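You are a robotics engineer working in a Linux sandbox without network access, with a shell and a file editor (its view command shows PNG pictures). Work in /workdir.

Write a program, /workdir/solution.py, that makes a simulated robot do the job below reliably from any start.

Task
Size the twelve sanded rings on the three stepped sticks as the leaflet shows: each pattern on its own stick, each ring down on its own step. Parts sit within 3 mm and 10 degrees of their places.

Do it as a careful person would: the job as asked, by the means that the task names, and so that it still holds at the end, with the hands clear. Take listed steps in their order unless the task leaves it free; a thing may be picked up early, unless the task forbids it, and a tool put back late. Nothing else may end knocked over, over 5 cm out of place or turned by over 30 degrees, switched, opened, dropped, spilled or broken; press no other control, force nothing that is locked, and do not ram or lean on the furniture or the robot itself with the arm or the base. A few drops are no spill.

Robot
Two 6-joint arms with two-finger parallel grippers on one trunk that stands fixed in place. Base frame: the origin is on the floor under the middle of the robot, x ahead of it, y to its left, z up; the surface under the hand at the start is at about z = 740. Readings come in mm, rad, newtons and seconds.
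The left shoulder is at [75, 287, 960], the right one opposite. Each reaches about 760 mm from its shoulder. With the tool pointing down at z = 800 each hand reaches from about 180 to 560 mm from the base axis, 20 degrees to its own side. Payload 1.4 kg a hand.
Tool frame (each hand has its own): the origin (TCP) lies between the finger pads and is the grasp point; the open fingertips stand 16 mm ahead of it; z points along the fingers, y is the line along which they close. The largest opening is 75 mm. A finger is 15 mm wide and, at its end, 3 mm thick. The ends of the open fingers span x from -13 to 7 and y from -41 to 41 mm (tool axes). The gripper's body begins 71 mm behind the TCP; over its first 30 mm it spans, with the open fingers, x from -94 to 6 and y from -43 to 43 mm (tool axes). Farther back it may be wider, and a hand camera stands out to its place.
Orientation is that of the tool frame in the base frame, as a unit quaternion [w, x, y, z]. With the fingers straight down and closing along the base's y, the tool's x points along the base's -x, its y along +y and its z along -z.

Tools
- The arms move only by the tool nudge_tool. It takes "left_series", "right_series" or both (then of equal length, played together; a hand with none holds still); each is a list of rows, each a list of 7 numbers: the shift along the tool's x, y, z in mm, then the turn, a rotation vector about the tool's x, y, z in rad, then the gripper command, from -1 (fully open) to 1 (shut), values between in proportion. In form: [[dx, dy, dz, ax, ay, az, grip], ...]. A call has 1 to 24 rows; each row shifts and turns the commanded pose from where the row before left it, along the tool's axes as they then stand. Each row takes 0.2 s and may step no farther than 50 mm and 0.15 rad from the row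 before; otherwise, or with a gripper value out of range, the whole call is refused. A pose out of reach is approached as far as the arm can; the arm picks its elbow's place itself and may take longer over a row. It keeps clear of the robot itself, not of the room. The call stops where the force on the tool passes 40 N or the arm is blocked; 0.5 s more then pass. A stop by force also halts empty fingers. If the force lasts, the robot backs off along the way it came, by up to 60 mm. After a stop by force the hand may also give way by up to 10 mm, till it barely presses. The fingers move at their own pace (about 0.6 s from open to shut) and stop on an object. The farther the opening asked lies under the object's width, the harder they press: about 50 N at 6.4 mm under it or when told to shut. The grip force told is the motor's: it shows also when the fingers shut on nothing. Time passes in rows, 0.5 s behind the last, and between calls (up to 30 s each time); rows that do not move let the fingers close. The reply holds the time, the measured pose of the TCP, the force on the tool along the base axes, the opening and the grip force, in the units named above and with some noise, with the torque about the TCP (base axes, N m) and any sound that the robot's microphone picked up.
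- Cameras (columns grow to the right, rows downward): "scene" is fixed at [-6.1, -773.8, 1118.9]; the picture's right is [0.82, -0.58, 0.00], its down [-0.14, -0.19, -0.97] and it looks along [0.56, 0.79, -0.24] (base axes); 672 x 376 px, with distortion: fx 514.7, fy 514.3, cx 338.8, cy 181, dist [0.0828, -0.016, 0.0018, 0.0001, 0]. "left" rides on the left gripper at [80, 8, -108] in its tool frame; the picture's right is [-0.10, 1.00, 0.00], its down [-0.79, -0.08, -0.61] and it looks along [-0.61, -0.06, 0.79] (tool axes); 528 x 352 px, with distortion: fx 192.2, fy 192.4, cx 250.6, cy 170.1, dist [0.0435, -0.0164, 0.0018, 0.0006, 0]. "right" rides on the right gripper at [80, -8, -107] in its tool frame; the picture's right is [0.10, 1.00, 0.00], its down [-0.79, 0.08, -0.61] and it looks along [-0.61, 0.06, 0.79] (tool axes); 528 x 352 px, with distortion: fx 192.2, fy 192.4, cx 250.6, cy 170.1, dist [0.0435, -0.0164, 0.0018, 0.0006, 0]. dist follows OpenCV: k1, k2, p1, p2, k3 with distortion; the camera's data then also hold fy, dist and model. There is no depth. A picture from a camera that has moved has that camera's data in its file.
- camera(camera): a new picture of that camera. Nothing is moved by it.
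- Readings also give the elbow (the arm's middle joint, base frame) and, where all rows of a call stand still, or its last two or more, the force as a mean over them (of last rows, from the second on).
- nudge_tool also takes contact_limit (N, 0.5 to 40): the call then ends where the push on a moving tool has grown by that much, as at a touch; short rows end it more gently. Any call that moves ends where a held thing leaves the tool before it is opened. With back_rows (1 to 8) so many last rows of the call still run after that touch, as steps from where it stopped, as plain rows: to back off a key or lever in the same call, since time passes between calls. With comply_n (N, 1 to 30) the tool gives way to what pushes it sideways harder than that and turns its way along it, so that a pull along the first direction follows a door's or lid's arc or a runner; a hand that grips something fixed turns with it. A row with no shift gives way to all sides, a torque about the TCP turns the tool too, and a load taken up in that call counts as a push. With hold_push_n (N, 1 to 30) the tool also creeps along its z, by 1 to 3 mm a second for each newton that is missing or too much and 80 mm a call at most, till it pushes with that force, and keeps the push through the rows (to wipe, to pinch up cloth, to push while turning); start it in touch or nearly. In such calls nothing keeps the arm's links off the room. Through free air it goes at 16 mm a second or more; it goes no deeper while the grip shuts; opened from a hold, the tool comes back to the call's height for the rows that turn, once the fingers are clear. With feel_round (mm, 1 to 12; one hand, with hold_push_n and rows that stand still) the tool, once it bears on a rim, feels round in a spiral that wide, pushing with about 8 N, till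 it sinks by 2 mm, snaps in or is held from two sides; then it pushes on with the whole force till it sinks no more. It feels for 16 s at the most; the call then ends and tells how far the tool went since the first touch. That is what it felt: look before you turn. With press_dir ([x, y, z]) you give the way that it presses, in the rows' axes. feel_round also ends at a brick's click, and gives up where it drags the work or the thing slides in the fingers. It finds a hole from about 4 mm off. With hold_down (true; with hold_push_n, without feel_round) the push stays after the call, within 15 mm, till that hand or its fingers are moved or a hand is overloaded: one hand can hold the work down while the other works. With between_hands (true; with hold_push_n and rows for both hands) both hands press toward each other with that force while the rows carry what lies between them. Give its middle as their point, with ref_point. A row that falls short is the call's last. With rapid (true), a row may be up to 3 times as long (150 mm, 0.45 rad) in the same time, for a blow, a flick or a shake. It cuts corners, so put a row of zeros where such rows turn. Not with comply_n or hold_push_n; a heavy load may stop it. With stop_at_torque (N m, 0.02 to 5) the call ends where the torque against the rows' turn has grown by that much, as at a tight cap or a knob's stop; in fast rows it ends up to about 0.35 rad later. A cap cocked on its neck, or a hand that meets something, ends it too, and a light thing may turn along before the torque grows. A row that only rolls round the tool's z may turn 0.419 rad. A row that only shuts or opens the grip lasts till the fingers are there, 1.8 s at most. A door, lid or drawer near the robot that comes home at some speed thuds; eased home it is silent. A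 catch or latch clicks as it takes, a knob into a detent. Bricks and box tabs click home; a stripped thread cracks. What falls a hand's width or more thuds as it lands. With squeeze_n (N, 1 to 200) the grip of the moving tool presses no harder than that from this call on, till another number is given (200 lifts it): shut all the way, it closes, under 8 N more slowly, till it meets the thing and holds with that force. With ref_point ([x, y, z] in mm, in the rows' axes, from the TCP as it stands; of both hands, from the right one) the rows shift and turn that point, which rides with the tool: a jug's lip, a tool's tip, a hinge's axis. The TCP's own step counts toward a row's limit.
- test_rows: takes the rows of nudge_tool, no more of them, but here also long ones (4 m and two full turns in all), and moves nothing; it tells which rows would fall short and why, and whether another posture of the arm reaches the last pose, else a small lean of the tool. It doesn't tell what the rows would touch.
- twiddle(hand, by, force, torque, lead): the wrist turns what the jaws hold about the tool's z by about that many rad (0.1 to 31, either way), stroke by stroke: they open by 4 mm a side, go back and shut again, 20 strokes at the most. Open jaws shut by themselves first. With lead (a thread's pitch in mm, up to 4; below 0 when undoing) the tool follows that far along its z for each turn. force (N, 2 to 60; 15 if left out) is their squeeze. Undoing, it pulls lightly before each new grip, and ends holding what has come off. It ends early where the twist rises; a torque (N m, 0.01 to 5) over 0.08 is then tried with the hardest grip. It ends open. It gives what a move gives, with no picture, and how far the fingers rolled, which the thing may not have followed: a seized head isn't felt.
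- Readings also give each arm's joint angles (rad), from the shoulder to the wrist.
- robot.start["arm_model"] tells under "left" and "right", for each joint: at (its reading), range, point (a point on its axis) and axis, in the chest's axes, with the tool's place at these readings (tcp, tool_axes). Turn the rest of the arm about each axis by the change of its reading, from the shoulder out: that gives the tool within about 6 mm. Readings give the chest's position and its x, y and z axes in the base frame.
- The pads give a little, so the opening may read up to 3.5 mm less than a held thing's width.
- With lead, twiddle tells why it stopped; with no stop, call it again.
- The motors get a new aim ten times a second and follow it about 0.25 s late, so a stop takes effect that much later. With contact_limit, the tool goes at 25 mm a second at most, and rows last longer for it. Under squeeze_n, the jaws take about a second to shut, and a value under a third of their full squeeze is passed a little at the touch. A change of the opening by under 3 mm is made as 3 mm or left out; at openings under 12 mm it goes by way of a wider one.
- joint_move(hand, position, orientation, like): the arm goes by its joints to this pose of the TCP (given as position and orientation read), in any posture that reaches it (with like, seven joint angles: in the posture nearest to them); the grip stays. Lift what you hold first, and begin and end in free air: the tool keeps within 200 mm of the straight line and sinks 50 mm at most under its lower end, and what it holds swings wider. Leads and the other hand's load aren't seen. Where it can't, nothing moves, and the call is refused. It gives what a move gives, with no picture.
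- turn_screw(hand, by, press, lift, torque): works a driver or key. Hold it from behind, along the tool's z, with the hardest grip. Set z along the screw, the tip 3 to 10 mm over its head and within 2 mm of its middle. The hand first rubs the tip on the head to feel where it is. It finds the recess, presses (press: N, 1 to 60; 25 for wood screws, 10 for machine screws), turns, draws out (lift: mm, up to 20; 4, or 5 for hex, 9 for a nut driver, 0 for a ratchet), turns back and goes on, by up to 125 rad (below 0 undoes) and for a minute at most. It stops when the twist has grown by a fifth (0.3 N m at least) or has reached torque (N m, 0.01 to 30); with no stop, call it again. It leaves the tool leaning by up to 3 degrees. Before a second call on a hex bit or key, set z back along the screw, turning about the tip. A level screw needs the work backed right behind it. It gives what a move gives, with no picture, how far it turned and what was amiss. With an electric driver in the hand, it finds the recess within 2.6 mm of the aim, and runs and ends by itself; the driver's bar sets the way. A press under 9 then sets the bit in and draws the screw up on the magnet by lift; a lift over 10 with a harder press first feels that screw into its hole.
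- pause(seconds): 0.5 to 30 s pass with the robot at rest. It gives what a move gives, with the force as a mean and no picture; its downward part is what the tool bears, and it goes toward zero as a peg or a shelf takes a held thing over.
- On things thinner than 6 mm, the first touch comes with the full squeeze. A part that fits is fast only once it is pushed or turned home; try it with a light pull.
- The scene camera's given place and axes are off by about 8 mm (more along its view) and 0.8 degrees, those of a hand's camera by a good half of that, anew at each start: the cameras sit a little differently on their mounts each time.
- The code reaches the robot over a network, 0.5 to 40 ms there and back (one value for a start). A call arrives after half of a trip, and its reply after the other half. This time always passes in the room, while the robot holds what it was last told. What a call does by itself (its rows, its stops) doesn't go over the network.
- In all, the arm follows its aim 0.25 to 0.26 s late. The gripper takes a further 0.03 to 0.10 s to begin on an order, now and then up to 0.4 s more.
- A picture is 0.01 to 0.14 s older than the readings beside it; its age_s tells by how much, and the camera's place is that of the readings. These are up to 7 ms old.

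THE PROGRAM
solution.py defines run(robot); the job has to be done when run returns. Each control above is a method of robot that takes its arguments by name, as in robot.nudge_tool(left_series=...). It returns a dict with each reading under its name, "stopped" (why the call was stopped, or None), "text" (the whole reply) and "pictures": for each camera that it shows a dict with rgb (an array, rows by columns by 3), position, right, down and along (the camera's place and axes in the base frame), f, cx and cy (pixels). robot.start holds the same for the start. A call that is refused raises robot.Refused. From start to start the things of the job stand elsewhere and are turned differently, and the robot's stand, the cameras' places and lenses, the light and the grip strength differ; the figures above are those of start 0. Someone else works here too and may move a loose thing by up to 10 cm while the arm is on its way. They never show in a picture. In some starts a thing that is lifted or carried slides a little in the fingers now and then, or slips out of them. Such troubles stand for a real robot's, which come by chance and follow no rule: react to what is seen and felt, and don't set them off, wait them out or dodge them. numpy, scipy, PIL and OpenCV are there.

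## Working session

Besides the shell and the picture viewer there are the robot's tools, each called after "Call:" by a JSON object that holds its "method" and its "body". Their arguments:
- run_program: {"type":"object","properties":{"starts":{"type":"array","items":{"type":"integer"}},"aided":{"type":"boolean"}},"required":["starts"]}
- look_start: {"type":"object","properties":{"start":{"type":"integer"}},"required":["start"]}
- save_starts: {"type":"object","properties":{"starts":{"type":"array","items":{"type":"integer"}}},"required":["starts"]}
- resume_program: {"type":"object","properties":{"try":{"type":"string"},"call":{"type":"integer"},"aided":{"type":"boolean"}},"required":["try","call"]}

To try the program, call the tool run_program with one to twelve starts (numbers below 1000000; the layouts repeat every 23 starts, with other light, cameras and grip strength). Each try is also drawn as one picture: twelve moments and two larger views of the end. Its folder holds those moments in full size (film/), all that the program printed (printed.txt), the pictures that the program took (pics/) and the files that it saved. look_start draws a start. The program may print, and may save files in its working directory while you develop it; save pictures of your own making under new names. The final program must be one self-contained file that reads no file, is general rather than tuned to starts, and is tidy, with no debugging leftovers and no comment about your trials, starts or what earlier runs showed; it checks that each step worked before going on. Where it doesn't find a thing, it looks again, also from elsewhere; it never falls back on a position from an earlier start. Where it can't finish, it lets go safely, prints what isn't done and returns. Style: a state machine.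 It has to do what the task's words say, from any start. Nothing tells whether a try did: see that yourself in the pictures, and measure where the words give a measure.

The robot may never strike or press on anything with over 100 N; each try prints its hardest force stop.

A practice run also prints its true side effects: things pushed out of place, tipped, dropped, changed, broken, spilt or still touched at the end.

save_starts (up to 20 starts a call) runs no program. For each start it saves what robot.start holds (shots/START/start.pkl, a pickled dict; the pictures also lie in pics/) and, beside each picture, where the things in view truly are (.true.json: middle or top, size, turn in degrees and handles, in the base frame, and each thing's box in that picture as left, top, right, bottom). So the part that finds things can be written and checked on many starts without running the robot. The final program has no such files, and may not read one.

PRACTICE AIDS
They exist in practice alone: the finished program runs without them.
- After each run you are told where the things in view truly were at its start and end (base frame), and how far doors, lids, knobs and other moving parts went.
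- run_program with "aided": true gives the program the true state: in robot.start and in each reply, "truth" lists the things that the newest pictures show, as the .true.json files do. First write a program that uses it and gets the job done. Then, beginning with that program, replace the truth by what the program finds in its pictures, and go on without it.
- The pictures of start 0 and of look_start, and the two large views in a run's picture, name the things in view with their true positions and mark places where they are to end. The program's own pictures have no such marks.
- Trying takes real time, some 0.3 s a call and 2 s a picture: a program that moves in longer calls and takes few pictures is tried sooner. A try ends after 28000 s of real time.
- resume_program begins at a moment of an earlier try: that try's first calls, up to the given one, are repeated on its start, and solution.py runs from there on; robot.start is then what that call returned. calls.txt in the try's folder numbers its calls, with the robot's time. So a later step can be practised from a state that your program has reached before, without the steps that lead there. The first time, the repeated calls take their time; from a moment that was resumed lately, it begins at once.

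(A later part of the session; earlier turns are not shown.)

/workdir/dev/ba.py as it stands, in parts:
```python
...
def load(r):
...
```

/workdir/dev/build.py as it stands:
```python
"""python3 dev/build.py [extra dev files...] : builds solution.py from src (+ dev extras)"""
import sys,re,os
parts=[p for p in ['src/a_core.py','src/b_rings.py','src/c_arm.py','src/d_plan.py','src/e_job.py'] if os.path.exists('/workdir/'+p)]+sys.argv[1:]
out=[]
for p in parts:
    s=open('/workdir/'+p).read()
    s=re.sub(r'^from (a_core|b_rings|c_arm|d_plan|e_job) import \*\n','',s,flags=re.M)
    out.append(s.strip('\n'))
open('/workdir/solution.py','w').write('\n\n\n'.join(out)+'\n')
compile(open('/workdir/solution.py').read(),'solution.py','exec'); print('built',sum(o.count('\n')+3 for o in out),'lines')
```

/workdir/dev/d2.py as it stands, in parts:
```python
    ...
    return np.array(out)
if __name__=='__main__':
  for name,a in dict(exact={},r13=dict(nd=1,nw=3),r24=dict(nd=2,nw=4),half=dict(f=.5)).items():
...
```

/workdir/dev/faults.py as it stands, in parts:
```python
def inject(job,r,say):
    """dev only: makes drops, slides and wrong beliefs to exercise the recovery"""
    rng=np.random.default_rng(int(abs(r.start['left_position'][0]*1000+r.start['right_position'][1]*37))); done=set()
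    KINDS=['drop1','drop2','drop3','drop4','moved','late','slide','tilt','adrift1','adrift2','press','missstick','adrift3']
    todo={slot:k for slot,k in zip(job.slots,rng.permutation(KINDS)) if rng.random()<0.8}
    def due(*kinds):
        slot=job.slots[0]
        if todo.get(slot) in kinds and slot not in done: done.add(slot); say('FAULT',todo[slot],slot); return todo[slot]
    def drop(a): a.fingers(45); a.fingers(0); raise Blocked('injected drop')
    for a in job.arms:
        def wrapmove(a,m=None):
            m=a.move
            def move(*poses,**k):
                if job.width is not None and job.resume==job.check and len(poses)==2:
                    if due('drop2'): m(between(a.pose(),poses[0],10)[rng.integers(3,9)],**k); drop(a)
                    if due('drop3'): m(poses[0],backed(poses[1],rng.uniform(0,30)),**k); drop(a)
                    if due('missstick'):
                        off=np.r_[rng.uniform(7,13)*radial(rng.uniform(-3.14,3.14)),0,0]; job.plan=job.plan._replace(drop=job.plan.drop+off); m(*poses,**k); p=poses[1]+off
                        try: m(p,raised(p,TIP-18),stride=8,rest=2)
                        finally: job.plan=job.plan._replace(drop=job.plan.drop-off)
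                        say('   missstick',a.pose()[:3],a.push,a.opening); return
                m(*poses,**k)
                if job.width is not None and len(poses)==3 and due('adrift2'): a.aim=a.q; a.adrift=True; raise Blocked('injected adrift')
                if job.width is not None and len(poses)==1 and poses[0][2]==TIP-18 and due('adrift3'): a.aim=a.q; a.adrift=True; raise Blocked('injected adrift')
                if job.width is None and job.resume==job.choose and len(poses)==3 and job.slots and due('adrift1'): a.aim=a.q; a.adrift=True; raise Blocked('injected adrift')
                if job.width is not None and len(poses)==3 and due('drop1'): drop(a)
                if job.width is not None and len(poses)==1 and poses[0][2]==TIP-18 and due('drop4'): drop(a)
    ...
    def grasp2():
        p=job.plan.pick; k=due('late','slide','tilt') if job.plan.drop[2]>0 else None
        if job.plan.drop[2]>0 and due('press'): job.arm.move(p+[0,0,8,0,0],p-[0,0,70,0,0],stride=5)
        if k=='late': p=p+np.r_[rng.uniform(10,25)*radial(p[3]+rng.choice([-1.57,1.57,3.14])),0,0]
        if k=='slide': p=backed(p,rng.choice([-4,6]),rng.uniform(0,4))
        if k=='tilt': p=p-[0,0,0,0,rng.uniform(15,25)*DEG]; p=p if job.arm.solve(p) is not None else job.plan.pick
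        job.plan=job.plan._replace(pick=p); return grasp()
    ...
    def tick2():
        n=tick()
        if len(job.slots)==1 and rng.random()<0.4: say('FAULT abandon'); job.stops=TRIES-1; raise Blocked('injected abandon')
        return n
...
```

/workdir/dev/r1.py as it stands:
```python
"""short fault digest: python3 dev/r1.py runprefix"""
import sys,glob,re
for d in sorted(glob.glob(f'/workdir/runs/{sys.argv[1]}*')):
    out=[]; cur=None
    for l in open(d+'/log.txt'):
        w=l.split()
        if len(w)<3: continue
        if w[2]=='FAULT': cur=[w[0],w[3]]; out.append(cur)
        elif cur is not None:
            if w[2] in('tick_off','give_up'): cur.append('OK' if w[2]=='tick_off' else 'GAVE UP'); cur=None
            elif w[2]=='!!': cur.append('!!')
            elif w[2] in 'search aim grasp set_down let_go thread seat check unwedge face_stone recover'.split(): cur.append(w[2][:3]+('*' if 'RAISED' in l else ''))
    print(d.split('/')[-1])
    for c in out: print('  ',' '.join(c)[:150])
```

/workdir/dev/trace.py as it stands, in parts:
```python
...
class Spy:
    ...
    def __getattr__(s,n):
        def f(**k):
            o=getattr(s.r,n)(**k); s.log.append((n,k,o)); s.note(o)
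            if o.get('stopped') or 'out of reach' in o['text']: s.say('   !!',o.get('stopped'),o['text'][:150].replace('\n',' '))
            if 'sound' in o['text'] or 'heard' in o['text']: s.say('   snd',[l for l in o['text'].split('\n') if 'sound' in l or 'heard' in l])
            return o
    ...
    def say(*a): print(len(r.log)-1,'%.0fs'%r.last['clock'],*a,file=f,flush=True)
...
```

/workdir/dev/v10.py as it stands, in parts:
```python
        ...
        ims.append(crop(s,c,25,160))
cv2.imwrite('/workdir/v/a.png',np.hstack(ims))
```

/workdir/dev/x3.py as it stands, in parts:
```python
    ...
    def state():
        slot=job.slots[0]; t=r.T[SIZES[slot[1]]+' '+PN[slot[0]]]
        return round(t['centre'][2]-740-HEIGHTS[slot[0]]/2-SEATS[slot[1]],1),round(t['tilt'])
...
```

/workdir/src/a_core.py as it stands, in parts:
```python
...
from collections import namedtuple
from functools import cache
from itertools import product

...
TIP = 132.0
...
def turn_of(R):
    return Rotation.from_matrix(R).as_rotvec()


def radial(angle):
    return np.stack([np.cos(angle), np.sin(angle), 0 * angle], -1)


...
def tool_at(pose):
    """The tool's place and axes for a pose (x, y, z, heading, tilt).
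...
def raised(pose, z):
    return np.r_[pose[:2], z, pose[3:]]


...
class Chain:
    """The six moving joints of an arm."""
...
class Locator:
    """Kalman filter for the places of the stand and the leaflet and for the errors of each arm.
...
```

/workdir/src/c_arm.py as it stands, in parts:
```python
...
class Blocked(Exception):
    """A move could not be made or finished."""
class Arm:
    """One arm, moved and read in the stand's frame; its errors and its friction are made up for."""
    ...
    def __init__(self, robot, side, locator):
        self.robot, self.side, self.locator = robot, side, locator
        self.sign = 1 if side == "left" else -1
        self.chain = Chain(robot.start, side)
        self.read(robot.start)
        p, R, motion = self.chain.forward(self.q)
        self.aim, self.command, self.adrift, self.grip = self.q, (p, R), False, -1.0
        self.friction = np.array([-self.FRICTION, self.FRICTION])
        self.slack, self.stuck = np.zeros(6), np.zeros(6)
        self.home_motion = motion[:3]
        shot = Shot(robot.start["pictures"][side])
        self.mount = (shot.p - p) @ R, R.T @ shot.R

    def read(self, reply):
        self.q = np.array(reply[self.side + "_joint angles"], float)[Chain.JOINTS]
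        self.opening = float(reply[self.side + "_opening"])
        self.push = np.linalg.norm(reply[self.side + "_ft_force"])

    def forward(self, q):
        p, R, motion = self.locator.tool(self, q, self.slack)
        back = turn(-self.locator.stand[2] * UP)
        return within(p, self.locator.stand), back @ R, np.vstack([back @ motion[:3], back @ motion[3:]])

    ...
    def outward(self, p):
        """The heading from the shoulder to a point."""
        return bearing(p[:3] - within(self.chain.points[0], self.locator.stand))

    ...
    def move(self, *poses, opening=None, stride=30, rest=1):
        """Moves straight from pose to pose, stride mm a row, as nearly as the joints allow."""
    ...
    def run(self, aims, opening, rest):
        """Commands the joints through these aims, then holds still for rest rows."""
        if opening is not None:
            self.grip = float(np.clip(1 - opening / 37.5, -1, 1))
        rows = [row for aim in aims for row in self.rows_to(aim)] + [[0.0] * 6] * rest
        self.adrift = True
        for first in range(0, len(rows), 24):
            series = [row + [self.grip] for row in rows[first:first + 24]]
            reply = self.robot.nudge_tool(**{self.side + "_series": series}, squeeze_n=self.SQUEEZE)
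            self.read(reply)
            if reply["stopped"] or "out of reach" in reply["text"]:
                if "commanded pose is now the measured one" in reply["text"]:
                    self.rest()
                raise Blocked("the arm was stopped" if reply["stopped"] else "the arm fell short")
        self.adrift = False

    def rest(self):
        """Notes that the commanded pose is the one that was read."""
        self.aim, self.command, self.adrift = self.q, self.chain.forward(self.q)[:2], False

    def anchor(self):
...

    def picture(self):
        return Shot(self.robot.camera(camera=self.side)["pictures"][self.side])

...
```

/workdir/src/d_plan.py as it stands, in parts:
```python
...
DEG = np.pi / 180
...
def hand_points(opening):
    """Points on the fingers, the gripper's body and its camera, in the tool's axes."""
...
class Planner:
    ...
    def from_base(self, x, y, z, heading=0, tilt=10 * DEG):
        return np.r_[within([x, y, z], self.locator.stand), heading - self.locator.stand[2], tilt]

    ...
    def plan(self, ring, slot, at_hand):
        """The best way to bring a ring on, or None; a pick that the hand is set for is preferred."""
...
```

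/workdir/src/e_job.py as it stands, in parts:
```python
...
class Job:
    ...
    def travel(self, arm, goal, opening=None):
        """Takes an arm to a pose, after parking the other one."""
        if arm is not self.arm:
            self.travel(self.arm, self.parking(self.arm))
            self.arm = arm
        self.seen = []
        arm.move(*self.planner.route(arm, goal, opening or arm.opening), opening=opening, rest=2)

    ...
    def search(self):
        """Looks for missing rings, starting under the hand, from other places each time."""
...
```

```bash
cd /workdir; python3 - <<'E'
p='src/c_arm.py'; s=open(p).read()
old=s[s.index("        self.adrift = True\n"):s.index("    def picture(self):")]
new='''        for first in range(0, len(rows), 24):
            series = [row + [self.grip] for row in rows[first:first + 24]]
            reply = self.robot.nudge_tool(**{self.side + "_series": series}, squeeze_n=self.SQUEEZE)
            self.read(reply)
            if reply["stopped"] or "out of reach" in reply["text"]:
                raise Blocked("the arm was stopped" if reply["stopped"] else "the arm fell short")

    def anchor(self):
        """Commands the pose that the arm has, as a stop leaves the commanded pose in doubt."""
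        self.aim, self.command = self.q, self.chain.forward(self.q)[:2]
        with suppress(self.robot.Refused):
            self.read(self.robot.joint_move(hand=self.side, **self.reading))

'''
s=s.replace(old,new)
s=s.replace("self.aim, self.command, self.adrift, self.grip = self.q, (p, R), False, -1.0","self.aim, self.command, self.grip = self.q, (p, R), -1.0")
s=s.replace('''        self.q = np.array(reply[self.side + "_joint angles"], float)[Chain.JOINTS]
''','''        self.reading = {name: [float(x) for x in reply[f"{self.side}_{key}"]] for name, key in
                        (("position", "position"), ("orientation", "orientation"), ("like", "joint angles"))}
        self.q = np.array(self.reading["like"])[Chain.JOINTS]
''')
open(p,'w').write(s)
p='src/a_core.py'; s=open(p).read()
s=s.replace("from functools import cache\n","from contextlib import suppress\nfrom functools import cache\n"); open(p,'w').write(s)
p='dev/faults.py'; s=open(p).read()
s=s.replace("a.aim=a.q; a.adrift=True; ","")
s=s.replace("'missstick','adrift3']","'missstick','adrift3','press','short','hardstick']")
s=s.replace("""        if k=='late':""","""        if job.plan.drop[2]>0 and due('short'):
            a=job.arm; a.move(job.planner.from_base(420,150*a.sign,200,0,40*DEG)); q=a.q.copy(); q[2]=0.1; q[1]+=0.3
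            a.run([a.q+(q-a.q)*t for t in (.3,.6,1)],None,1); P,R=a.command; a.command=(P-[90,0,0],R); a.run([q],None,2); say('   no short'); raise Blocked('injected')
        if k=='late':""")
s=s.replace("""                    if due('missstick'):""","""                    if due('hardstick'):
                        m(*poses,**k); p=poses[1]+np.r_[10*radial(rng.uniform(-3.14,3.14)),0,0]; m(p,raised(p,TIP-50),stride=8,rest=2); raise Blocked('injected hard')
                    if due('missstick'):""")
s=s.replace("rng.random()<0.4","rng.random()<0.6")
open(p,'w').write(s)
p='dev/trace.py'; s=open(p).read()
s=s.replace("            o=getattr(s.r,n)(**k); s.log","            try: o=getattr(s.r,n)(**k)\n            except s.Refused as e: s.say('   !! refused',n,str(e)[:200]); raise\n            s.log"); open(p,'w').write(s)
E
python3 - <<'E'
import pickle,sys,numpy as np
sys.path.insert(0,'/workdir/src')
from a_core import *
L=pickle.load(open('/workdir/runs/020_start206/log.pkl','rb')); ch=Chain(L[0][2],'left')
for q2,q1 in((1.6,.4),(.8,.8),(.1,.8),(.1,1.2)): print(q2,q1,ch.forward(np.array([0,q1,q2,-.2,1.57,0]))[0].round(0))
E
```

```text
1.6 0.4 [655. 300. 319.]
0.8 0.8 [760. 300. 455.]
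0.1 0.8 [612. 300. 759.]
0.1 1.2 [780. 300. 509.]
```

```bash
cd /workdir; python3 - <<'E'
p='dev/faults.py'; s=open(p).read()
a=s.index("            a=job.arm; a.move(job.planner.from_base(420,150"); b=s.index("        if k=='late':")
s=s[:a]+"            a=job.arm; job.travel(a,job.planner.from_base(450,250*a.sign,300,0,40*DEG)); P,R=a.command; a.command=(P-[0,0,450],R); a.run([a.aim],None,2); say('   no short'); raise Blocked('injected')\n"+s[b:]
open(p,'w').write(s)
E
python3 dev/build.py dev/faults.py dev/trace.py
```

```text
built 1432 lines
```

Call:
{"method": "run_program", "body": {"starts": [209,210,211,212], "aided": true}}

```text
start 209: the program ran to its end; ended at 266 s after 211 calls; force stops 0; side effects: none; picture: runs/021_start209/film.png
truly, at the start (base frame, mm): largest plain band middle [517.0, 306.0, 745.0], turned -34.0 degrees; large plain band middle [323.0, -145.0, 745.0], turned 59.0 degrees; medium plain band middle [627.0, -344.0, 745.0], turned -63.0 degrees; small plain band middle [406.0, 197.0, 745.0], turned 146.0 degrees; largest beaded band middle [314.0, -59.0, 746.0], turned 85.0 degrees; large beaded band middle [438.0, -344.0, 746.0], turned -98.0 degrees; medium beaded band middle [384.0, 131.0, 746.0], turned -23.0 degrees; small beaded band middle [552.0, -14.0, 747.0], turned -53.0 degrees; largest turquoise ring middle [345.0, -191.0, 745.0], turned -1.0 degrees; large turquoise ring middle [358.0, 33.0, 745.0], turned 121.0 degrees; medium turquoise ring middle [599.0, -244.0, 745.0], turned -75.0 degrees; small turquoise ring middle [568.0, 209.0, 745.0], turned 22.0 degrees; emery drum middle [462.0, -495.0, 774.0], turned -90.0 degrees; brass thumb nut middle [557.0, -410.0, 748.0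], turned 90.0 degrees; brass thumb nut middle [557.0, -468.0, 748.0], turned 90.0 degrees; steel flange middle [462.0, -555.0, 765.0], turned -90.0 degrees
truly, at the end (base frame, mm): largest plain band middle [517.0, 306.0, 745.0], turned -34.0 degrees; large plain band middle [323.0, -145.0, 745.0], turned 59.0 degrees; medium plain band middle [627.0, -344.0, 745.0], turned -63.0 degrees; small plain band middle [406.0, 197.0, 745.0], turned 146.0 degrees; largest beaded band middle [314.0, -59.0, 746.0], turned 85.0 degrees; large beaded band middle [438.0, -344.0, 746.0], turned -98.0 degrees; medium beaded band middle [384.0, 131.0, 746.0], turned -23.0 degrees; small beaded band middle [552.0, -14.0, 747.0], turned -53.0 degrees; largest turquoise ring middle [623.0, -145.0, 779.0], turned -96.0 degrees; large turquoise ring middle [358.0, 33.0, 745.0], turned 121.0 degrees; medium turquoise ring middle [599.0, -244.0, 745.0], turned -75.0 degrees; small turquoise ring middle [568.0, 209.0, 745.0], turned 22.0 degrees; emery drum middle [462.0, -495.0, 774.0], turned -90.0 degrees; steel flange middle [462.0, -555.0, 765.0], turned -90.0 degrees; brass thumb nut middle [557.0, -410.0, 748.0], turned 90.0 degrees; brass thumb nut middle [557.0, -468.0, 748.0], turned 90.0 degrees
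Not done: the largest beaded ring is not in its place.
Not done: the largest plain ring is not in its place.
Not done: the large stone ring is not in its place.
Not done: the large beaded ring is not in its place.
Not done: the large plain ring is not in its place.
Not done: the medium stone ring is not in its place.
Not done: the medium beaded ring is not in its place.
Not done: the medium plain ring is not in its place.
Not done: the small stone ring is not in its place.
Not done: the small beaded ring is not in its place.
Not done: the small plain ring is not in its place.
t 266 calls 212 cpu 10 {'aim': 2, 'face_stone': 1, 'X the arm fell short': 40}

start 210: the program ran to its end; ended at 888 s after 544 calls; force stops 1, the hardest at 44 N; side effects: none; picture: runs/021_start210/film.png
truly, at the start (base frame, mm): largest plain band middle [515.0, 89.0, 745.0], turned -92.0 degrees; large plain band middle [384.0, 40.0, 745.0], turned -141.0 degrees; medium plain band middle [604.0, -251.0, 745.0], turned -134.0 degrees; small plain band middle [397.0, -146.0, 745.0], turned 176.0 degrees; largest beaded band middle [413.0, 232.0, 746.0], turned -21.0 degrees; large beaded band middle [340.0, -133.0, 746.0], turned 109.0 degrees; medium beaded band middle [488.0, 158.0, 747.0], turned 173.0 degrees; small beaded band middle [519.0, -79.0, 747.0], turned 4.0 degrees; largest turquoise ring middle [482.0, -150.0, 746.0], turned -98.0 degrees; large turquoise ring middle [664.0, -199.0, 745.0], turned -65.0 degrees; medium turquoise ring middle [372.0, -223.0, 745.0], turned -158.0 degrees; small turquoise ring middle [375.0, -74.0, 745.0], turned -114.0 degrees; emery drum middle [462.0, -445.0, 774.0], turned -90.0 degrees; steel flange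 middle [462.0, -505.0, 765.0], turned -90.0 degrees; hard felt wheel middle [462.0, -570.0, 772.0], turned -90.0 degrees; black capacitor middle [557.0, -480.0, 756.0], turned -84.0 degrees
truly, at the end (base frame, mm): largest plain band middle [625.0, 75.0, 779.0], turned -89.0 degrees; large plain band middle [625.0, 75.0, 795.0], turned -124.0 degrees; medium plain band middle [625.0, 75.0, 812.0], turned -146.0 degrees; small plain band middle [397.0, -146.0, 745.0], turned 176.0 degrees; largest beaded band middle [625.0, -10.0, 780.0], turned -38.0 degrees; large beaded band middle [625.0, -10.0, 797.0], turned 138.0 degrees; medium beaded band middle [625.0, -10.0, 814.0], turned 165.0 degrees; small beaded band middle [625.0, -10.0, 831.0], turned 16.0 degrees; largest turquoise ring middle [623.0, -95.0, 779.0], turned -96.0 degrees; large turquoise ring middle [623.0, -95.0, 796.0], turned -89.0 degrees; medium turquoise ring middle [623.0, -95.0, 813.0], turned 85.0 degrees; small turquoise ring middle [623.0, -95.0, 830.0], turned -91.0 degrees; emery drum middle [462.0, -445.0, 774.0], turned -90.0 degrees; steel flange middle [462.0, -505.0, 765.0], turned -90.0 degrees; hard felt wheel middle [462.0, -570.0, 772.0], turned -90.0 degrees; brass thumb nut middle [557.0, -360.0, 748.0], turned 90.0 degrees
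Not done: the small plain ring is not in its place.
t 888 calls 545 cpu 33 {'aim': 19, 'face_stone': 5, 'X injected drop': 2, 'search': 2, 'set_down': 1}

start 211: the program ran to its end; ended at 1094 s after 677 calls; force stops 2, the hardest at 43 N; side effects: none; picture: runs/021_start211/film.png
truly, at the start (base frame, mm): largest plain band middle [475.0, 176.0, 745.0], turned 146.0 degrees; large plain band middle [680.0, -205.0, 745.0], turned -25.0 degrees; medium plain band middle [374.0, -37.0, 745.0], turned 119.0 degrees; small plain band middle [405.0, -186.0, 745.0], turned 32.0 degrees; largest beaded band middle [551.0, 363.0, 746.0], turned 27.0 degrees; large beaded band middle [507.0, -155.0, 747.0], turned 170.0 degrees; medium beaded band middle [290.0, 66.0, 746.0], turned -54.0 degrees; small beaded band middle [504.0, -1.0, 747.0], turned 93.0 degrees; largest turquoise ring middle [411.0, -300.0, 745.0], turned 94.0 degrees; large turquoise ring middle [485.0, 99.0, 746.0], turned 147.0 degrees; medium turquoise ring middle [516.0, -56.0, 746.0], turned 116.0 degrees; small turquoise ring middle [374.0, 88.0, 745.0], turned -47.0 degrees; emery drum middle [462.0, -445.0, 774.0], turned -90.0 degrees; steel flange middle [462.0, -505.0, 765.0], turned -90.0 degrees; hard felt wheel middle [462.0, -570.0, 772.0], turned -90.0 degrees; black capacitor middle [557.0, -480.0, 756.0], turned -84.0 degrees
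truly, at the end (base frame, mm): largest plain band middle [625.0, 75.0, 779.0], turned 130.0 degrees; large plain band middle [625.0, 75.0, 795.0], turned 29.0 degrees; medium plain band middle [625.0, 75.0, 812.0], turned 145.0 degrees; small plain band middle [625.0, 75.0, 829.0], turned 67.0 degrees; largest beaded band middle [625.0, -10.0, 780.0], turned -20.0 degrees; large beaded band middle [625.0, -10.0, 797.0], turned -151.0 degrees; medium beaded band middle [625.0, -10.0, 814.0], turned -85.0 degrees; small beaded band middle [625.0, -10.0, 831.0], turned 82.0 degrees; largest turquoise ring middle [623.0, -95.0, 779.0], turned -92.0 degrees; large turquoise ring middle [623.0, -95.0, 796.0], turned -90.0 degrees; medium turquoise ring middle [623.0, -95.0, 813.0], turned -89.0 degrees; small turquoise ring middle [623.0, -95.0, 830.0], turned -89.0 degrees; emery drum middle [462.0, -445.0, 774.0], turned -90.0 degrees; steel flange middle [462.0, -505.0, 765.0], turned -90.0 degrees; hard felt wheel middle [462.0, -570.0, 772.0], turned -90.0 degrees; brass thumb nut middle [557.0, -360.0, 748.0], turned 90.0 degrees
t 1094 calls 678 cpu 51 {'aim': 19, 'set_down': 5, 'X injected adrift': 3, 'face_stone': 5, 'unwedge': 2, 'X injected drop': 2, 'search': 1}

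start 212: the program ran to its end; ended at 941 s after 586 calls; force stops 2, the hardest at 43 N; side effects: none; picture: runs/021_start212/film.png
truly, at the start (base frame, mm): largest plain band middle [453.0, 322.0, 745.0], turned -145.0 degrees; large plain band middle [354.0, -25.0, 745.0], turned -114.0 degrees; medium plain band middle [380.0, 40.0, 745.0], turned -117.0 degrees; small plain band middle [418.0, -6.0, 745.0], turned -100.0 degrees; largest beaded band middle [664.0, -254.0, 746.0], turned -124.0 degrees; large beaded band middle [463.0, -57.0, 747.0], turned -149.0 degrees; medium beaded band middle [516.0, -189.0, 747.0], turned 117.0 degrees; small beaded band middle [507.0, 0.0, 747.0], turned 151.0 degrees; largest turquoise ring middle [422.0, -276.0, 745.0], turned 164.0 degrees; large turquoise ring middle [330.0, -87.0, 745.0], turned -93.0 degrees; medium turquoise ring middle [599.0, 229.0, 745.0], turned -106.0 degrees; small turquoise ring middle [367.0, 100.0, 745.0], turned 111.0 degrees
truly, at the end (base frame, mm): largest plain band middle [625.0, 75.0, 779.0], turned -176.0 degrees; large plain band middle [625.0, 75.0, 795.0], turned -90.0 degrees; medium plain band middle [625.0, 75.0, 812.0], turned -100.0 degrees; small plain band middle [625.0, 75.0, 829.0], turned -82.0 degrees; largest beaded band middle [625.0, -10.0, 780.0], turned -86.0 degrees; large beaded band middle [625.0, -10.0, 797.0], turned -154.0 degrees; medium beaded band middle [625.0, -10.0, 814.0], turned 137.0 degrees; small beaded band middle [625.0, -10.0, 831.0], turned 145.0 degrees; largest turquoise ring middle [623.0, -95.0, 779.0], turned -92.0 degrees; large turquoise ring middle [623.0, -95.0, 796.0], turned -92.0 degrees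; medium turquoise ring middle [623.0, -95.0, 813.0], turned -91.0 degrees; small turquoise ring middle [623.0, -95.0, 830.0], turned -92.0 degrees; emery drum middle [462.0, -445.0, 774.0], turned -90.0 degrees; steel flange middle [462.0, -505.0, 765.0], turned -90.0 degrees; hard felt wheel middle [462.0, -570.0, 772.0], turned -90.0 degrees; brass thumb nut middle [557.0, -360.0, 748.0], turned 90.0 degrees
t 941 calls 587 cpu 40 {'aim': 20, 'face_stone': 4, 'X injected drop': 1, 'search': 1, 'X injected adrift': 3, 'set_down': 4}
```

```bash
cd /workdir; python3 dev/r1.py 021_start21 | cut -c1-100; grep -A9 "FAULT short" runs/021_start209/log.txt | cut -c1-330; tail -4 runs/021_start209/log.txt | cut -c1-200; python3 - <<'E'
import pickle
L=pickle.load(open('/workdir/runs/021_start209/log.pkl','rb')); c=0
for i,(n,k,o) in enumerate(L):
    if i and n!='camera' and (c or 'out of reach' in o['text']):
        h='left' if 'left_series' in k or k.get('hand')=='left' else 'right'; print(i,n,len(k.get(h+'_series',[])),o['text'].split('clock')[0][:250],o[h+'_joint angles'],o[h+'_position']); c+=1
        if c>6: break
E
```

```text
021_start210
   64 press !! rec aim gra thr sea che fac OK
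   95 moved aim aim gra thr sea che OK
   136 tilt gra thr sea che OK
   170 short !! rec aim gra thr sea che fac OK
   248 slide gra thr sea che OK
   286 drop3 thr* rec che sea aim aim gra set let aim gra thr sea che fac OK
   362 missstick thr sea che OK
   396 drop2 thr* rec che sea aim gra thr sea che OK
   448 late gra let aim gra thr sea che fac che fac OK
   542 abandon
021_start211
   94 adrift3 thr* rec set let gra thr sea che fac OK
   141 adrift2 thr* rec set let gra thr sea che OK
   191 press !! rec gra thr sea che unw che OK
   271 missstick thr sea che fac OK
   311 drop1 thr* rec sea aim gra thr sea che OK
   363 late gra let aim gra thr sea che OK
   431 tilt gra thr sea che fac che fac OK
   521 press !! rec gra thr sea che OK
   551 adrift1 aim* rec aim gra thr sea che fac OK
   601 slide gra thr sea che unw che OK
   662 drop4 thr* rec che OK
021_start212
   64 press !! rec aim gra thr sea che fac OK
   115 drop1 thr* rec sea aim gra thr sea che OK
   158 press !! rec aim gra thr sea che OK
   199 adrift1 aim* rec aim gra thr sea che fac OK
   249 missstick thr sea che OK
   280 tilt gra thr sea che OK
   311 late gra let aim gra set let aim gra thr sea che fac OK
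   376 adrift3 thr* rec set let gra thr sea che OK
   422 slide gra thr sea che OK
   502 short !! rec aim gra thr sea che OK
   545 adrift2 thr* rec set let gra thr sea che OK
208 258s    !! None clock: 258.5 left_position: [310.8, 362.3, 1017.5] left_orientation: [0.087, 0.0, 0.996, 0.003] left_ft_force: [-0.1, -0.4, 1.0] left_moment: [0.01, 0
208 258s recover RAISED Blocked('the arm fell short') [-327.8  -14.1   52. ]
209 260s abandon -> finish at [-319.8   -6.8   26.6] [43.3 39.5] op 39.7 F 2 
211 266s finish -> None at [-308.  -288.   237.3] [0.3 9.4] op 74.8 F 1 
91 nudge_tool 7  [0.827, 0.037, 0.0, 2.667, -0.351, 1.639, 0.12] [285.9, -62.5, 827.5]
92 joint_move 0  [0.827, 0.037, 0.0, 2.667, -0.351, 1.637, 0.12] [286.1, -62.8, 826.9]
93 nudge_tool 5  [0.827, 0.037, 0.0, 2.667, -0.349, 1.637, 0.12] [286.1, -62.8, 826.9]
94 nudge_tool 5  [0.827, 0.037, 0.0, 2.667, -0.349, 1.637, 0.12] [286.1, -62.8, 826.9]
95 joint_move 0  [0.827, 0.037, 0.0, 2.667, -0.351, 1.637, 0.12] [286.0, -62.8, 826.9]
96 nudge_tool 5  [0.827, 0.037, 0.0, 2.667, -0.351, 1.637, 0.12] [286.0, -62.8, 826.8]
97 nudge_tool 5  [0.827, 0.037, 0.0, 2.667, -0.351, 1.637, 0.12] [286.0, -62.8, 826.8]
```

```bash
cd /workdir; awk '/grasp \(0, 2\)/{f=1} f{print} /tick_off -> choose/{if(f) exit}' runs/021_start210/log.txt | cut -c1-175
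```

```text
280 445s choose -> grasp (0, 2) right pick [-252.4 -214.1   -0. ] [-46.1  45. ] drop [  0. -85.  68.] [20. 45.] op 36 st 114 margin 12.2 
285 454s grasp -> thread at [-252.2 -213.6   26.9] [-45.9  45.2] op 21.1 F 2 
286 458s FAULT drop3 (0, 2)
289 466s thread RAISED Blocked('injected drop') [-19.6 -93.8 149.1]
291 469s recover -> check at [-19.2 -92.4 149.7] [20.1 45.6] op 40.5 F 1 
294 476s    gauge z 82 w 17.9 off [-0.4 -1.1  0.1]
297 481s    gauge z 72 w 17.9 off [0.4 0.1 0.8]
299 485s check -> choose at [-31.7 -95.9  87.8] [20.1 44.8] op 35.9 F 4 T [  -5.8 -224.2   -0.5] tilt 180 stone -67
299 485s choose -> search at [-31.7 -95.9  87.8] [20.1 44.8] op 35.9 F 4 
301 487s search -> choose 6 rings T [  -5.8 -224.2   -0.5] tilt 180 stone -67
301 487s choose -> aim (0, 2) right pick [  -4.8 -227.5   -0. ] [36.5 30. ] drop [-204.7    6.4    0. ] [99.4 30. ] op 36 st 116 margin 6.6 
303 494s aim -> choose at [  -5.1 -223.9   33.5] [36.3 30. ] op 35.0 F 4 T [  -5.8 -224.2   -0.5] tilt 180 stone -67
303 494s choose -> aim (0, 2) right pick [  -4.8 -228.    -0. ] [51.4 40. ] drop [-204.7    6.3    0. ] [114.4  40. ] op 36 st 116 margin 10.5 
305 498s aim -> choose at [  -5.2 -227.3   52.5] [51.3 40.1] op 35.0 F 2 T [  -5.8 -224.2   -0.5] tilt 180 stone -67
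305 498s choose -> grasp (0, 2) right pick [  -4.7 -227.6    0. ] [51.5 40. ] drop [-204.7    6.4    0. ] [114.4  40. ] op 36 st 116 margin 12.0 
312 511s grasp -> set_down at [  -6.8 -228.4   22.2] [51.5 39.7] op 23.4 F 2 
321 524s set_down -> let_go at [-204.5    7.5    0.3] [114.3  40.3] op 23.0 F 2 
324 527s let_go -> choose at [-204.5    7.4   53.7] [114.5  40.3] op 35.9 F 2 T [-207.     7.4    0.5] tilt 180 stone -12
324 527s choose -> aim (0, 2) right pick [-203.1    6.9    0. ] [23.9 45. ] drop [  0. -85.  68.] [25. 45.] op 36 st 179 margin 17.0 
326 532s aim -> choose at [-202.8    2.7   66.9] [23.8 45.1] op 35.9 F 1 T [-207.     7.4    0.5] tilt 180 stone -12
326 532s choose -> grasp (0, 2) right pick [-202.4    7.4   -0. ] [18.7 45. ] drop [  0. -85.  68.] [30. 45.] op 36 st 169 margin 17.0 
332 541s grasp -> thread at [-203.2    5.7   25. ] [18.5 45. ] op 20.9 F 2 
342 555s thread -> seat at [  0.4 -85.6  88.4] [30.1 45.2] op 20.9 F 5 T [ -3.  -86.   88.5] tilt 180 stone -1
344 559s seat -> check at [  1.1 -86.3  82.7] [30.  45.5] op 35.9 F 1 
346 563s    gauge z 82 w 17.9 off [-1.  -1.1 -1.3]
350 569s    gauge z 72 w 21.1 off [0.3 0.5 0.3]
352 572s check -> face_stone at [ -30.7 -100.    89.3] [29.8 45.1] op 35.9 F 2 T [ -4.  -84.8  67.5] tilt 179 stone -5
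353 572s    stone seen -1.7 str 0.56 True
353 572s face_stone -> tick_off at [ -30.7 -100.    89.2] [29.8 45.1] op 35.9 F 2 T [ -4.  -84.8  67.5] tilt 179 stone -5
353 572s tick_off -> choose at [ -30.7 -100.    89.2] [29.8 45.1] op 35.9 F 2 T [ -4.  -84.8  67.5] tilt 179 stone -5
```

```bash
cd /workdir; sed -n '/tick_off -> choose/,$p' runs/021_start209/log.txt | head -8 | cut -c1-170; python3 - <<'E'
import pickle,numpy as np
L=pickle.load(open('/workdir/runs/021_start209/log.pkl','rb'))
print(L[0][2]['arm_model']['right']['range'])
for i in (89,90,91,94):
    n,k,o=L[i]; print(i,n,np.round(k.get('right_series',[[0]]),2).tolist()[-7:],o.get('right_joint angles'),o.get('right_position'),o.get('right_orientation'),o.get('right_elbow')); print('    ',[l for l in o['text'].split('\n') if 'reach' in l])
E
grep "(1, 0)" runs/016_start1014/log.txt | cut -c1-170; grep -A1 "aim (1, 0)" runs/016_start1014/log.txt | tail -1
```

```text
87 137s tick_off -> choose at [-33.5 -94.5  52.3] [15.2 39.5] op 39.7 F 2 T [ -0.  -85.2  33.5] tilt 0 stone 174
87 137s choose -> aim (1, 0) right pick [-311.4    0.5    0. ] [43.1 40. ] drop [ 0.  0. 34.] [22.9 40. ] op 40 st None margin 17.3 
89 141s aim -> choose at [-311.5   -0.4   54.1] [43.2 40.2] op 39.7 F 3 T [-311.     1.    -0.2] tilt 0
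89 141s choose -> grasp (1, 0) right pick [-311.9    1.2    0. ] [43.3 40. ] drop [ 0.  0. 34.] [22.9 40. ] op 40 st None margin 17.4 
89 141s FAULT late (1, 0)
91 144s    !! None clock: 143.8 left_position: [310.8, 362.3, 1017.5] left_orientation: [0.088, 0.0, 0.996, 0.005] left_ft_force: [-0.7, -0.7, -0.6] left_moment: [0.04, 
91 144s grasp RAISED Blocked('the arm fell short') [-327.   -13.7   52.6]
94 147s    !! None clock: 146.8 left_position: [310.8, 362.3, 1017.5] left_orientation: [0.088, 0.0, 0.996, 0.005] left_ft_force: [-0.9, 0.6, 0.3] left_moment: [-0.01, -
[[-2.58309, 3.01942], [-1.53589, 2.05949], [0.0, 0.0], [0.03491, 3.05433], [-1.53589, 1.53589], [0.03491, 3.10669], [-2.05949, 2.05949]]
89 camera [[0]] None None None None
     []
90 nudge_tool [[5.1, 0.5, -4.5, -0.0, 0.0, -0.0, -0.07], [4.9, 0.0, -4.5, -0.0, 0.0, -0.0, -0.07], [5.0, 0.1, -4.5, -0.0, 0.0, -0.0, -0.07]] [0.829, 0.035, 0.0, 2.662, -0.347, 1.639, 0.12] [286.8, -61.4, 828.5] [0.357, -0.307, 0.87, 0.149] [80.0, -277.9, 1223.8]
     []
91 nudge_tool [[13.9, -1.1, 8.6, 0.0, 0.02, -0.0, -0.07], [6.1, -0.4, 5.7, 0.0, 0.0, 0.0, -0.07], [6.2, -0.2, 5.7, 0.0, 0.0, 0.0, -0.07], [6.2, -0.3, 5.8, 0.0, 0.0, 0.0, -0.07], [6.1, -0.4, 5.7, 0.0, 0.0, 0.0, -0.07], [0.0, 0.0, 0.0, 0.0, 0.0, 0.0, -0.07], [0.0, 0.0, 0.0, 0.0, 0.0, 0.0, -0.07]] [0.827, 0.037, 0.0, 2.667, -0.351, 1.639, 0.12] [285.9, -62.5, 827.5] [0.356, -0.308, 0.87, 0.149] [80.0, -277.9, 1223.8]
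     ["right hand out of reach, approached as far as the arm can: row 1 (row 1: the arm would meet the robot's body; short by 15.0 mm and 0.017 rad)"]
94 nudge_tool [[-0.8, -0.0, -11.8, 0.0, 0.0, 0.0, -0.07], [-2.2, -0.1, -9.3, -0.0, 0.0, 0.0, -0.07], [-2.2, -0.1, -9.2, -0.0, 0.0, 0.0, -0.07], [0.0, 0.0, 0.0, 0.0, 0.0, 0.0, -0.07], [0.0, 0.0, 0.0, 0.0, 0.0, 0.0, -0.07]] [0.827, 0.037, 0.0, 2.667, -0.349, 1.637, 0.12] [286.1, -62.8, 826.9] [0.356, -0.307, 0.87, 0.147] [80.0, -277.9, 1223.8]
     ["right hand out of reach, approached as far as the arm can: row 1 (row 1: the arm would meet the robot's body; short by 12.0 mm and 0.0 rad)"]
89 139s choose -> aim (1, 0) right pick [-311.2    1.4    0. ] [43.1 40. ] drop [ 0.  0. 34.] [22.7 40. ] op 40 st None margin 8.1 
91 144s choose -> grasp (1, 0) right pick [-311.6    1.8   -0. ] [43.2 40. ] drop [ 0.  0. 34.] [22.7 40. ] op 40 st None margin 15.6 
91 144s aim -> choose at [-312.     2.6   59.1] [43.1 39.9] op 40.0 F 2 
```

```bash
cd /workdir
cat > dev/x4.py <<'E'
import pickle
def run(robot):
    lo=Locator(); lo.state[:3]=0; a=Arm(robot,'right',lo); a.move(np.r_[310,-360,260,0,.17]); a.move(np.r_[450,-200,120,0,.6]); out=[]
    for z,y,h,t in product((0,70),(-420,-350,-280,-200,-130,-60,0,60,130,190),range(-90,151,30),(20,40,50)):
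        p,R=a.command; rows=[]; poses=[np.r_[x,y,z,h*DEG,t*DEG] for x in range(440,200,-10)]
        if not -110<h-a.outward(poses[12])/DEG<110: continue
        for pose in poses:
            p1,R1=tool_at(pose); rows.append([*map(float,(p1-p)@R),*map(float,turn_of(R.T@R1)),-1.0]); p,R=p1,R1
        try: text=robot.test_rows(right_series=rows)['text']
        except robot.Refused as e: text='REFUSED '+str(e)
        out.append((poses,text))
    pickle.dump((robot.start,out),open('map.pkl','wb'))
E
python3 dev/build.py dev/x4.py
```

```text
built 1325 lines
```

Call:
{"method": "run_program", "body": {"starts": [202], "aided": true}}

```text
start 202: the program ran to its end; ended at 8 s after 428 calls; force stops 0; side effects: none; picture: runs/022_start202/film.png
truly, at the start (base frame, mm): largest plain band middle [459.0, 127.0, 745.0], turned -19.0 degrees; large plain band middle [500.0, -142.0, 745.0], turned -47.0 degrees; medium plain band middle [392.0, 21.0, 745.0], turned 176.0 degrees; small plain band middle [370.0, 158.0, 745.0], turned -122.0 degrees; largest beaded band middle [513.0, 113.0, 747.0], turned -101.0 degrees; large beaded band middle [334.0, -79.0, 746.0], turned -77.0 degrees; medium beaded band middle [335.0, -141.0, 746.0], turned -153.0 degrees; small beaded band middle [571.0, 255.0, 746.0], turned 149.0 degrees; largest turquoise ring middle [367.0, -278.0, 745.0], turned 95.0 degrees; large turquoise ring middle [296.0, 95.0, 745.0], turned 93.0 degrees; medium turquoise ring middle [475.0, -38.0, 746.0], turned -156.0 degrees; small turquoise ring middle [494.0, 44.0, 746.0], turned -161.0 degrees
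truly, at the end (base frame, mm): largest plain band middle [459.0, 127.0, 745.0], turned -19.0 degrees; large plain band middle [500.0, -142.0, 745.0], turned -47.0 degrees; medium plain band middle [392.0, 21.0, 745.0], turned 176.0 degrees; small plain band middle [370.0, 158.0, 745.0], turned -122.0 degrees; largest beaded band middle [513.0, 113.0, 747.0], turned -101.0 degrees; large beaded band middle [334.0, -79.0, 746.0], turned -77.0 degrees; medium beaded band middle [335.0, -141.0, 746.0], turned -153.0 degrees; small beaded band middle [571.0, 255.0, 746.0], turned 149.0 degrees; largest turquoise ring middle [367.0, -278.0, 745.0], turned 95.0 degrees; large turquoise ring middle [296.0, 95.0, 745.0], turned 93.0 degrees; medium turquoise ring middle [475.0, -38.0, 746.0], turned -156.0 degrees; small turquoise ring middle [494.0, 44.0, 746.0], turned -161.0 degrees; brass thumb nut middle [557.0, -360.0, 748.0], turned 90.0 degrees; emery drum middle [462.0, -445.0, 774.0], turned -90.0 degrees; brass thumb nut middle [557.0, -418.0, 748.0], turned 90.0 degrees; steel flange middle [462.0, -505.0, 765.0], turned -90.0 degrees
```

```bash
cd /workdir; python3 - <<'E'
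import pickle,re,collections
st,out=pickle.load(open('runs/022_start202/map.pkl','rb'))
c=collections.Counter(re.sub(r'(#, )+','#, ',re.sub(r'[\d.]+','#',t))[:330] for p,t in out)
for k,v in c.most_common(9): print(v,repr(k))
print([t for p,t in out if 'body' in t][40][:600])
E
```

```text
91 "right hand would fall short: row #, # (row #: the arm would meet the robot's body; short by # mm and # rad; no clear posture reaches the last pose from here)"
46 "right hand would fall short: row #, # (row #: the arm would meet the robot's body; short by # mm and # rad; no clear posture reaches the last pose from here; it does with the tool turned by [-#, #] rad about the base axes)"
44 "right hand would fall short: row #, # (row #: the arm would meet the robot's body; short by # mm and # rad; no clear posture reaches the last pose from here; it does with the tool turned by [#, #] rad about the base axes)"
32 'right hand would fall short: row #, # (row #: the arm would meet the other arm; short by # mm and # rad; no clear posture reaches the last pose from here)'
30 "right hand would fall short: row # (row #: the arm would meet the robot's body; short by # mm and # rad; no clear posture reaches the last pose from here; it does with the tool turned by [-#, #] rad about the base axes)"
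29 'right hand would fall short: row #, # (row #: joint # at its end (# is at the shoulder); short by # mm and # rad; no clear posture reaches the last pose from here)'
26 'every row is in reach'
18 "right hand would fall short: row #, # (row #: the arm would meet the robot's body; short by # mm and # rad; no clear posture reaches the last pose from here; it does with the tool turned by [-#, -#] rad about the base axes)"
17 'right hand would fall short: row #, # (row #: the arm would meet the other arm; short by # mm and # rad; no clear posture reaches the last pose from here; it does with the tool turned by [#, #] rad about the base axes)'
right hand would fall short: row 17, 18, 19, 20, 21, 22, 23, 24 (row 17: the arm would meet the robot's body; short by 5.0 mm and 0.0 rad; no clear posture reaches the last pose from here; it does with the tool turned by [-0.262, 0.454, 0.0] rad about the base axes)
```

```bash
cd /workdir; cat > dev/d5.py <<'E'
import pickle,re,sys
sys.path.insert(0,'/workdir/src')
from d_plan import *
import matplotlib; matplotlib.use('Agg'); import matplotlib.pyplot as plt
st,out=pickle.load(open('/workdir/runs/022_start202/map.pkl','rb')); B=[]
for poses,t in out:
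    m=re.search(r'\(row (\d+): ([^;]*); short by ([\d.]+)',t)
    if m and 'body' in m[2] and int(m[1])>1: B.append(poses[int(m[1])-1]+[float(m[3]),0,0,0,0])
B=np.array(B)
if __name__=='__main__':
    fig,ax=plt.subplots(1,3,figsize=(12,6))
    for a,(name,pt) in zip(ax,(('cam',[88,-8,-118]),('minx',None),('wrist',[0,0,-180]))):
        P=[]
        for b in B:
            p,R=tool_at(b); H=p+hand_points(40)@R.T; P.append(H[H[:,0].argmin()] if pt is None else p+R@pt)
        P=np.array(P); s=a.scatter(P[:,0],P[:,1],c=P[:,2],s=12,cmap='jet'); a.set_title(name); a.set_aspect(1); a.grid(); plt.colorbar(s,ax=a)
    plt.tight_layout(); plt.savefig('/workdir/v/a.png',dpi=80); print(len(B))
E
python3 dev/d5.py
```

```text
Traceback (most recent call last):
  File "/workdir/dev/d5.py", line 4, in <module>
    import matplotlib; matplotlib.use('Agg'); import matplotlib.pyplot as plt
    ^^^^^^^^^^^^^^^^^
ModuleNotFoundError: No module named 'matplotlib'
```

View /workdir/v/a.png

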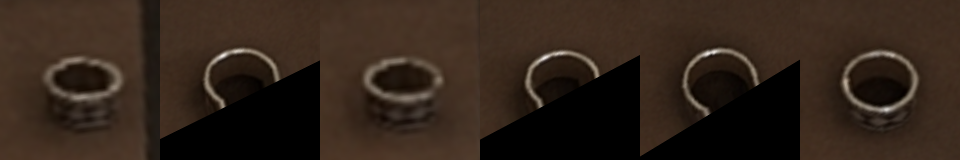

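```bash
cd /workdir; python3 - <<'E'
s=open('dev/d5.py').read()
s=s.replace("import matplotlib; matplotlib.use('Agg'); import matplotlib.pyplot as plt\n","")
s=s[:s.index("if __name__")]+'''if __name__=='__main__':
    im=np.full((700,900,3),255,np.uint8)
    for k,pt in enumerate(([88,-8,-118],None,[0,0,-180])):
        for x in range(0,300,50): cv2.line(im,(300*k+x,0),(300*k+x,700),(220,220,220) if x else (0,0,0))
        for y in range(-500,200,100): cv2.line(im,(0,200-y),(900,200-y),(220,220,220) if y else (0,0,0))
        for b in B:
            p,R=tool_at(b); H=p+hand_points(40)@R.T; P=H[H[:,0].argmin()] if pt is None else p+R@pt
            cv2.circle(im,(int(300*k+P[0]),int(200-P[1])),3,{20:(255,0,0),40:(0,160,0),50:(0,0,255)}[round(b[4]/DEG)],-1 if b[2]==0 else 1)
    cv2.imwrite('/workdir/v/a.png',im); print(len(B))
'''
open('dev/d5.py','w').write(s)
E
python3 dev/d5.py
```

```text
254
```

View /workdir/v/a.png

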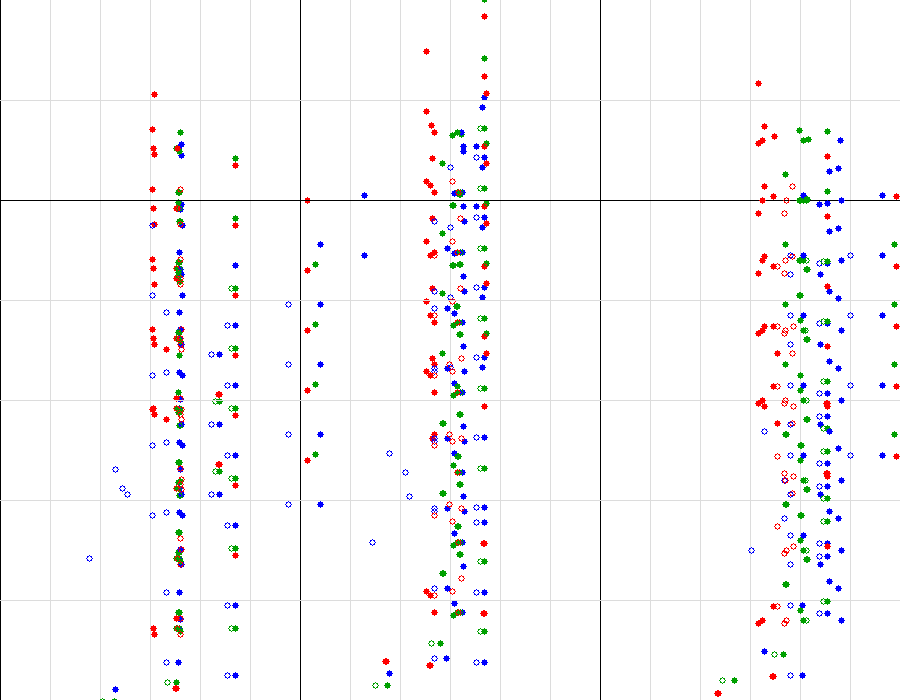

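```bash
cd /workdir/dev; python3 - <<'E'
from d5 import *
for z in (0,70):
  for t in (20,40,50):
    row=[]
    for h in range(-90,151,30):
        S=B[(B[:,2]==z)&(abs(B[:,4]/DEG-t)<1)&(abs(B[:,3]/DEG-h)<1)&(B[:,1]>-400)]
        if len(S)==0: row.append('    -   '); continue
        b=S[S[:,0].argmax()]; p,R=tool_at(b); row.append('%3d/%3d '%(b[0],(p+hand_points(40)@R.T)[:,0].min()))
    print(z,t,' '.join(row))
E
cd ..; python3 - <<'E'
import sys,glob,re,numpy as np
sys.path.insert(0,'/workdir/src')
from d_plan import *
o=[]
for run in glob.glob('/workdir/runs/01[56]*'):
    txt=open(run+'/log.txt').read(); st=np.array(re.search(r'find_stand -> survey \[([^\]]*)\]',txt).group(1).split(),float)
    for m in re.finditer(r'choose -> grasp .* pick \[([^\]]*)\] \[([^\]]*)\] drop',txt):
        b=np.r_[np.array(m[1].split(),float)+[st[0],st[1],0],np.array(m[2].split(),float)*DEG]; p,R=tool_at(b); o.append(((p+hand_points(40)@R.T)[:,0].min(),b[0],b[3]/DEG,b[4]/DEG))
print(np.array(sorted(o))[:24].round(0).astype(int).tolist())
E
```

```text
0 20 227/184  252/164  294/163  305/162  285/154  235/147  227/184  251/182  252/176 
0 40 227/184  262/158  313/161  325/157  305/153  247/143  227/184  234/186      -   
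0 50 227/184  251/134  291/132  309/134  285/126  248/131  227/184  223/186      -   
70 20 219/176  222/134  240/109  248/105  220/ 89  222/134  219/176  219/150      -   
70 40 223/180  261/157  311/159  328/160  305/153  246/142  223/180      -        -   
70 50 226/183  266/149  320/161  333/158  311/152  251/134  227/184      -        -   
[[168, 321, 29, 40], [170, 332, 17, 40], [170, 314, -33, 35], [171, 323, -18, 30], [175, 290, 58, 45], [178, 344, 17, 45], [180, 313, 43, 40], [183, 345, -18, 40], [183, 304, -54, 45], [188, 343, -30, 45], [192, 355, -17, 40], [194, 345, 31, 40], [196, 307, 60, 45], [196, 344, 36, 45], [197, 339, 39, 45], [202, 370, -5, 40], [203, 329, -51, 45], [203, 339, -43, 45], [204, 375, 8, 45], [205, 320, -57, 45], [205, 344, -39, 40], [206, 377, 2, 45], [206, 343, -41, 40], [207, 323, -57, 45]]
```

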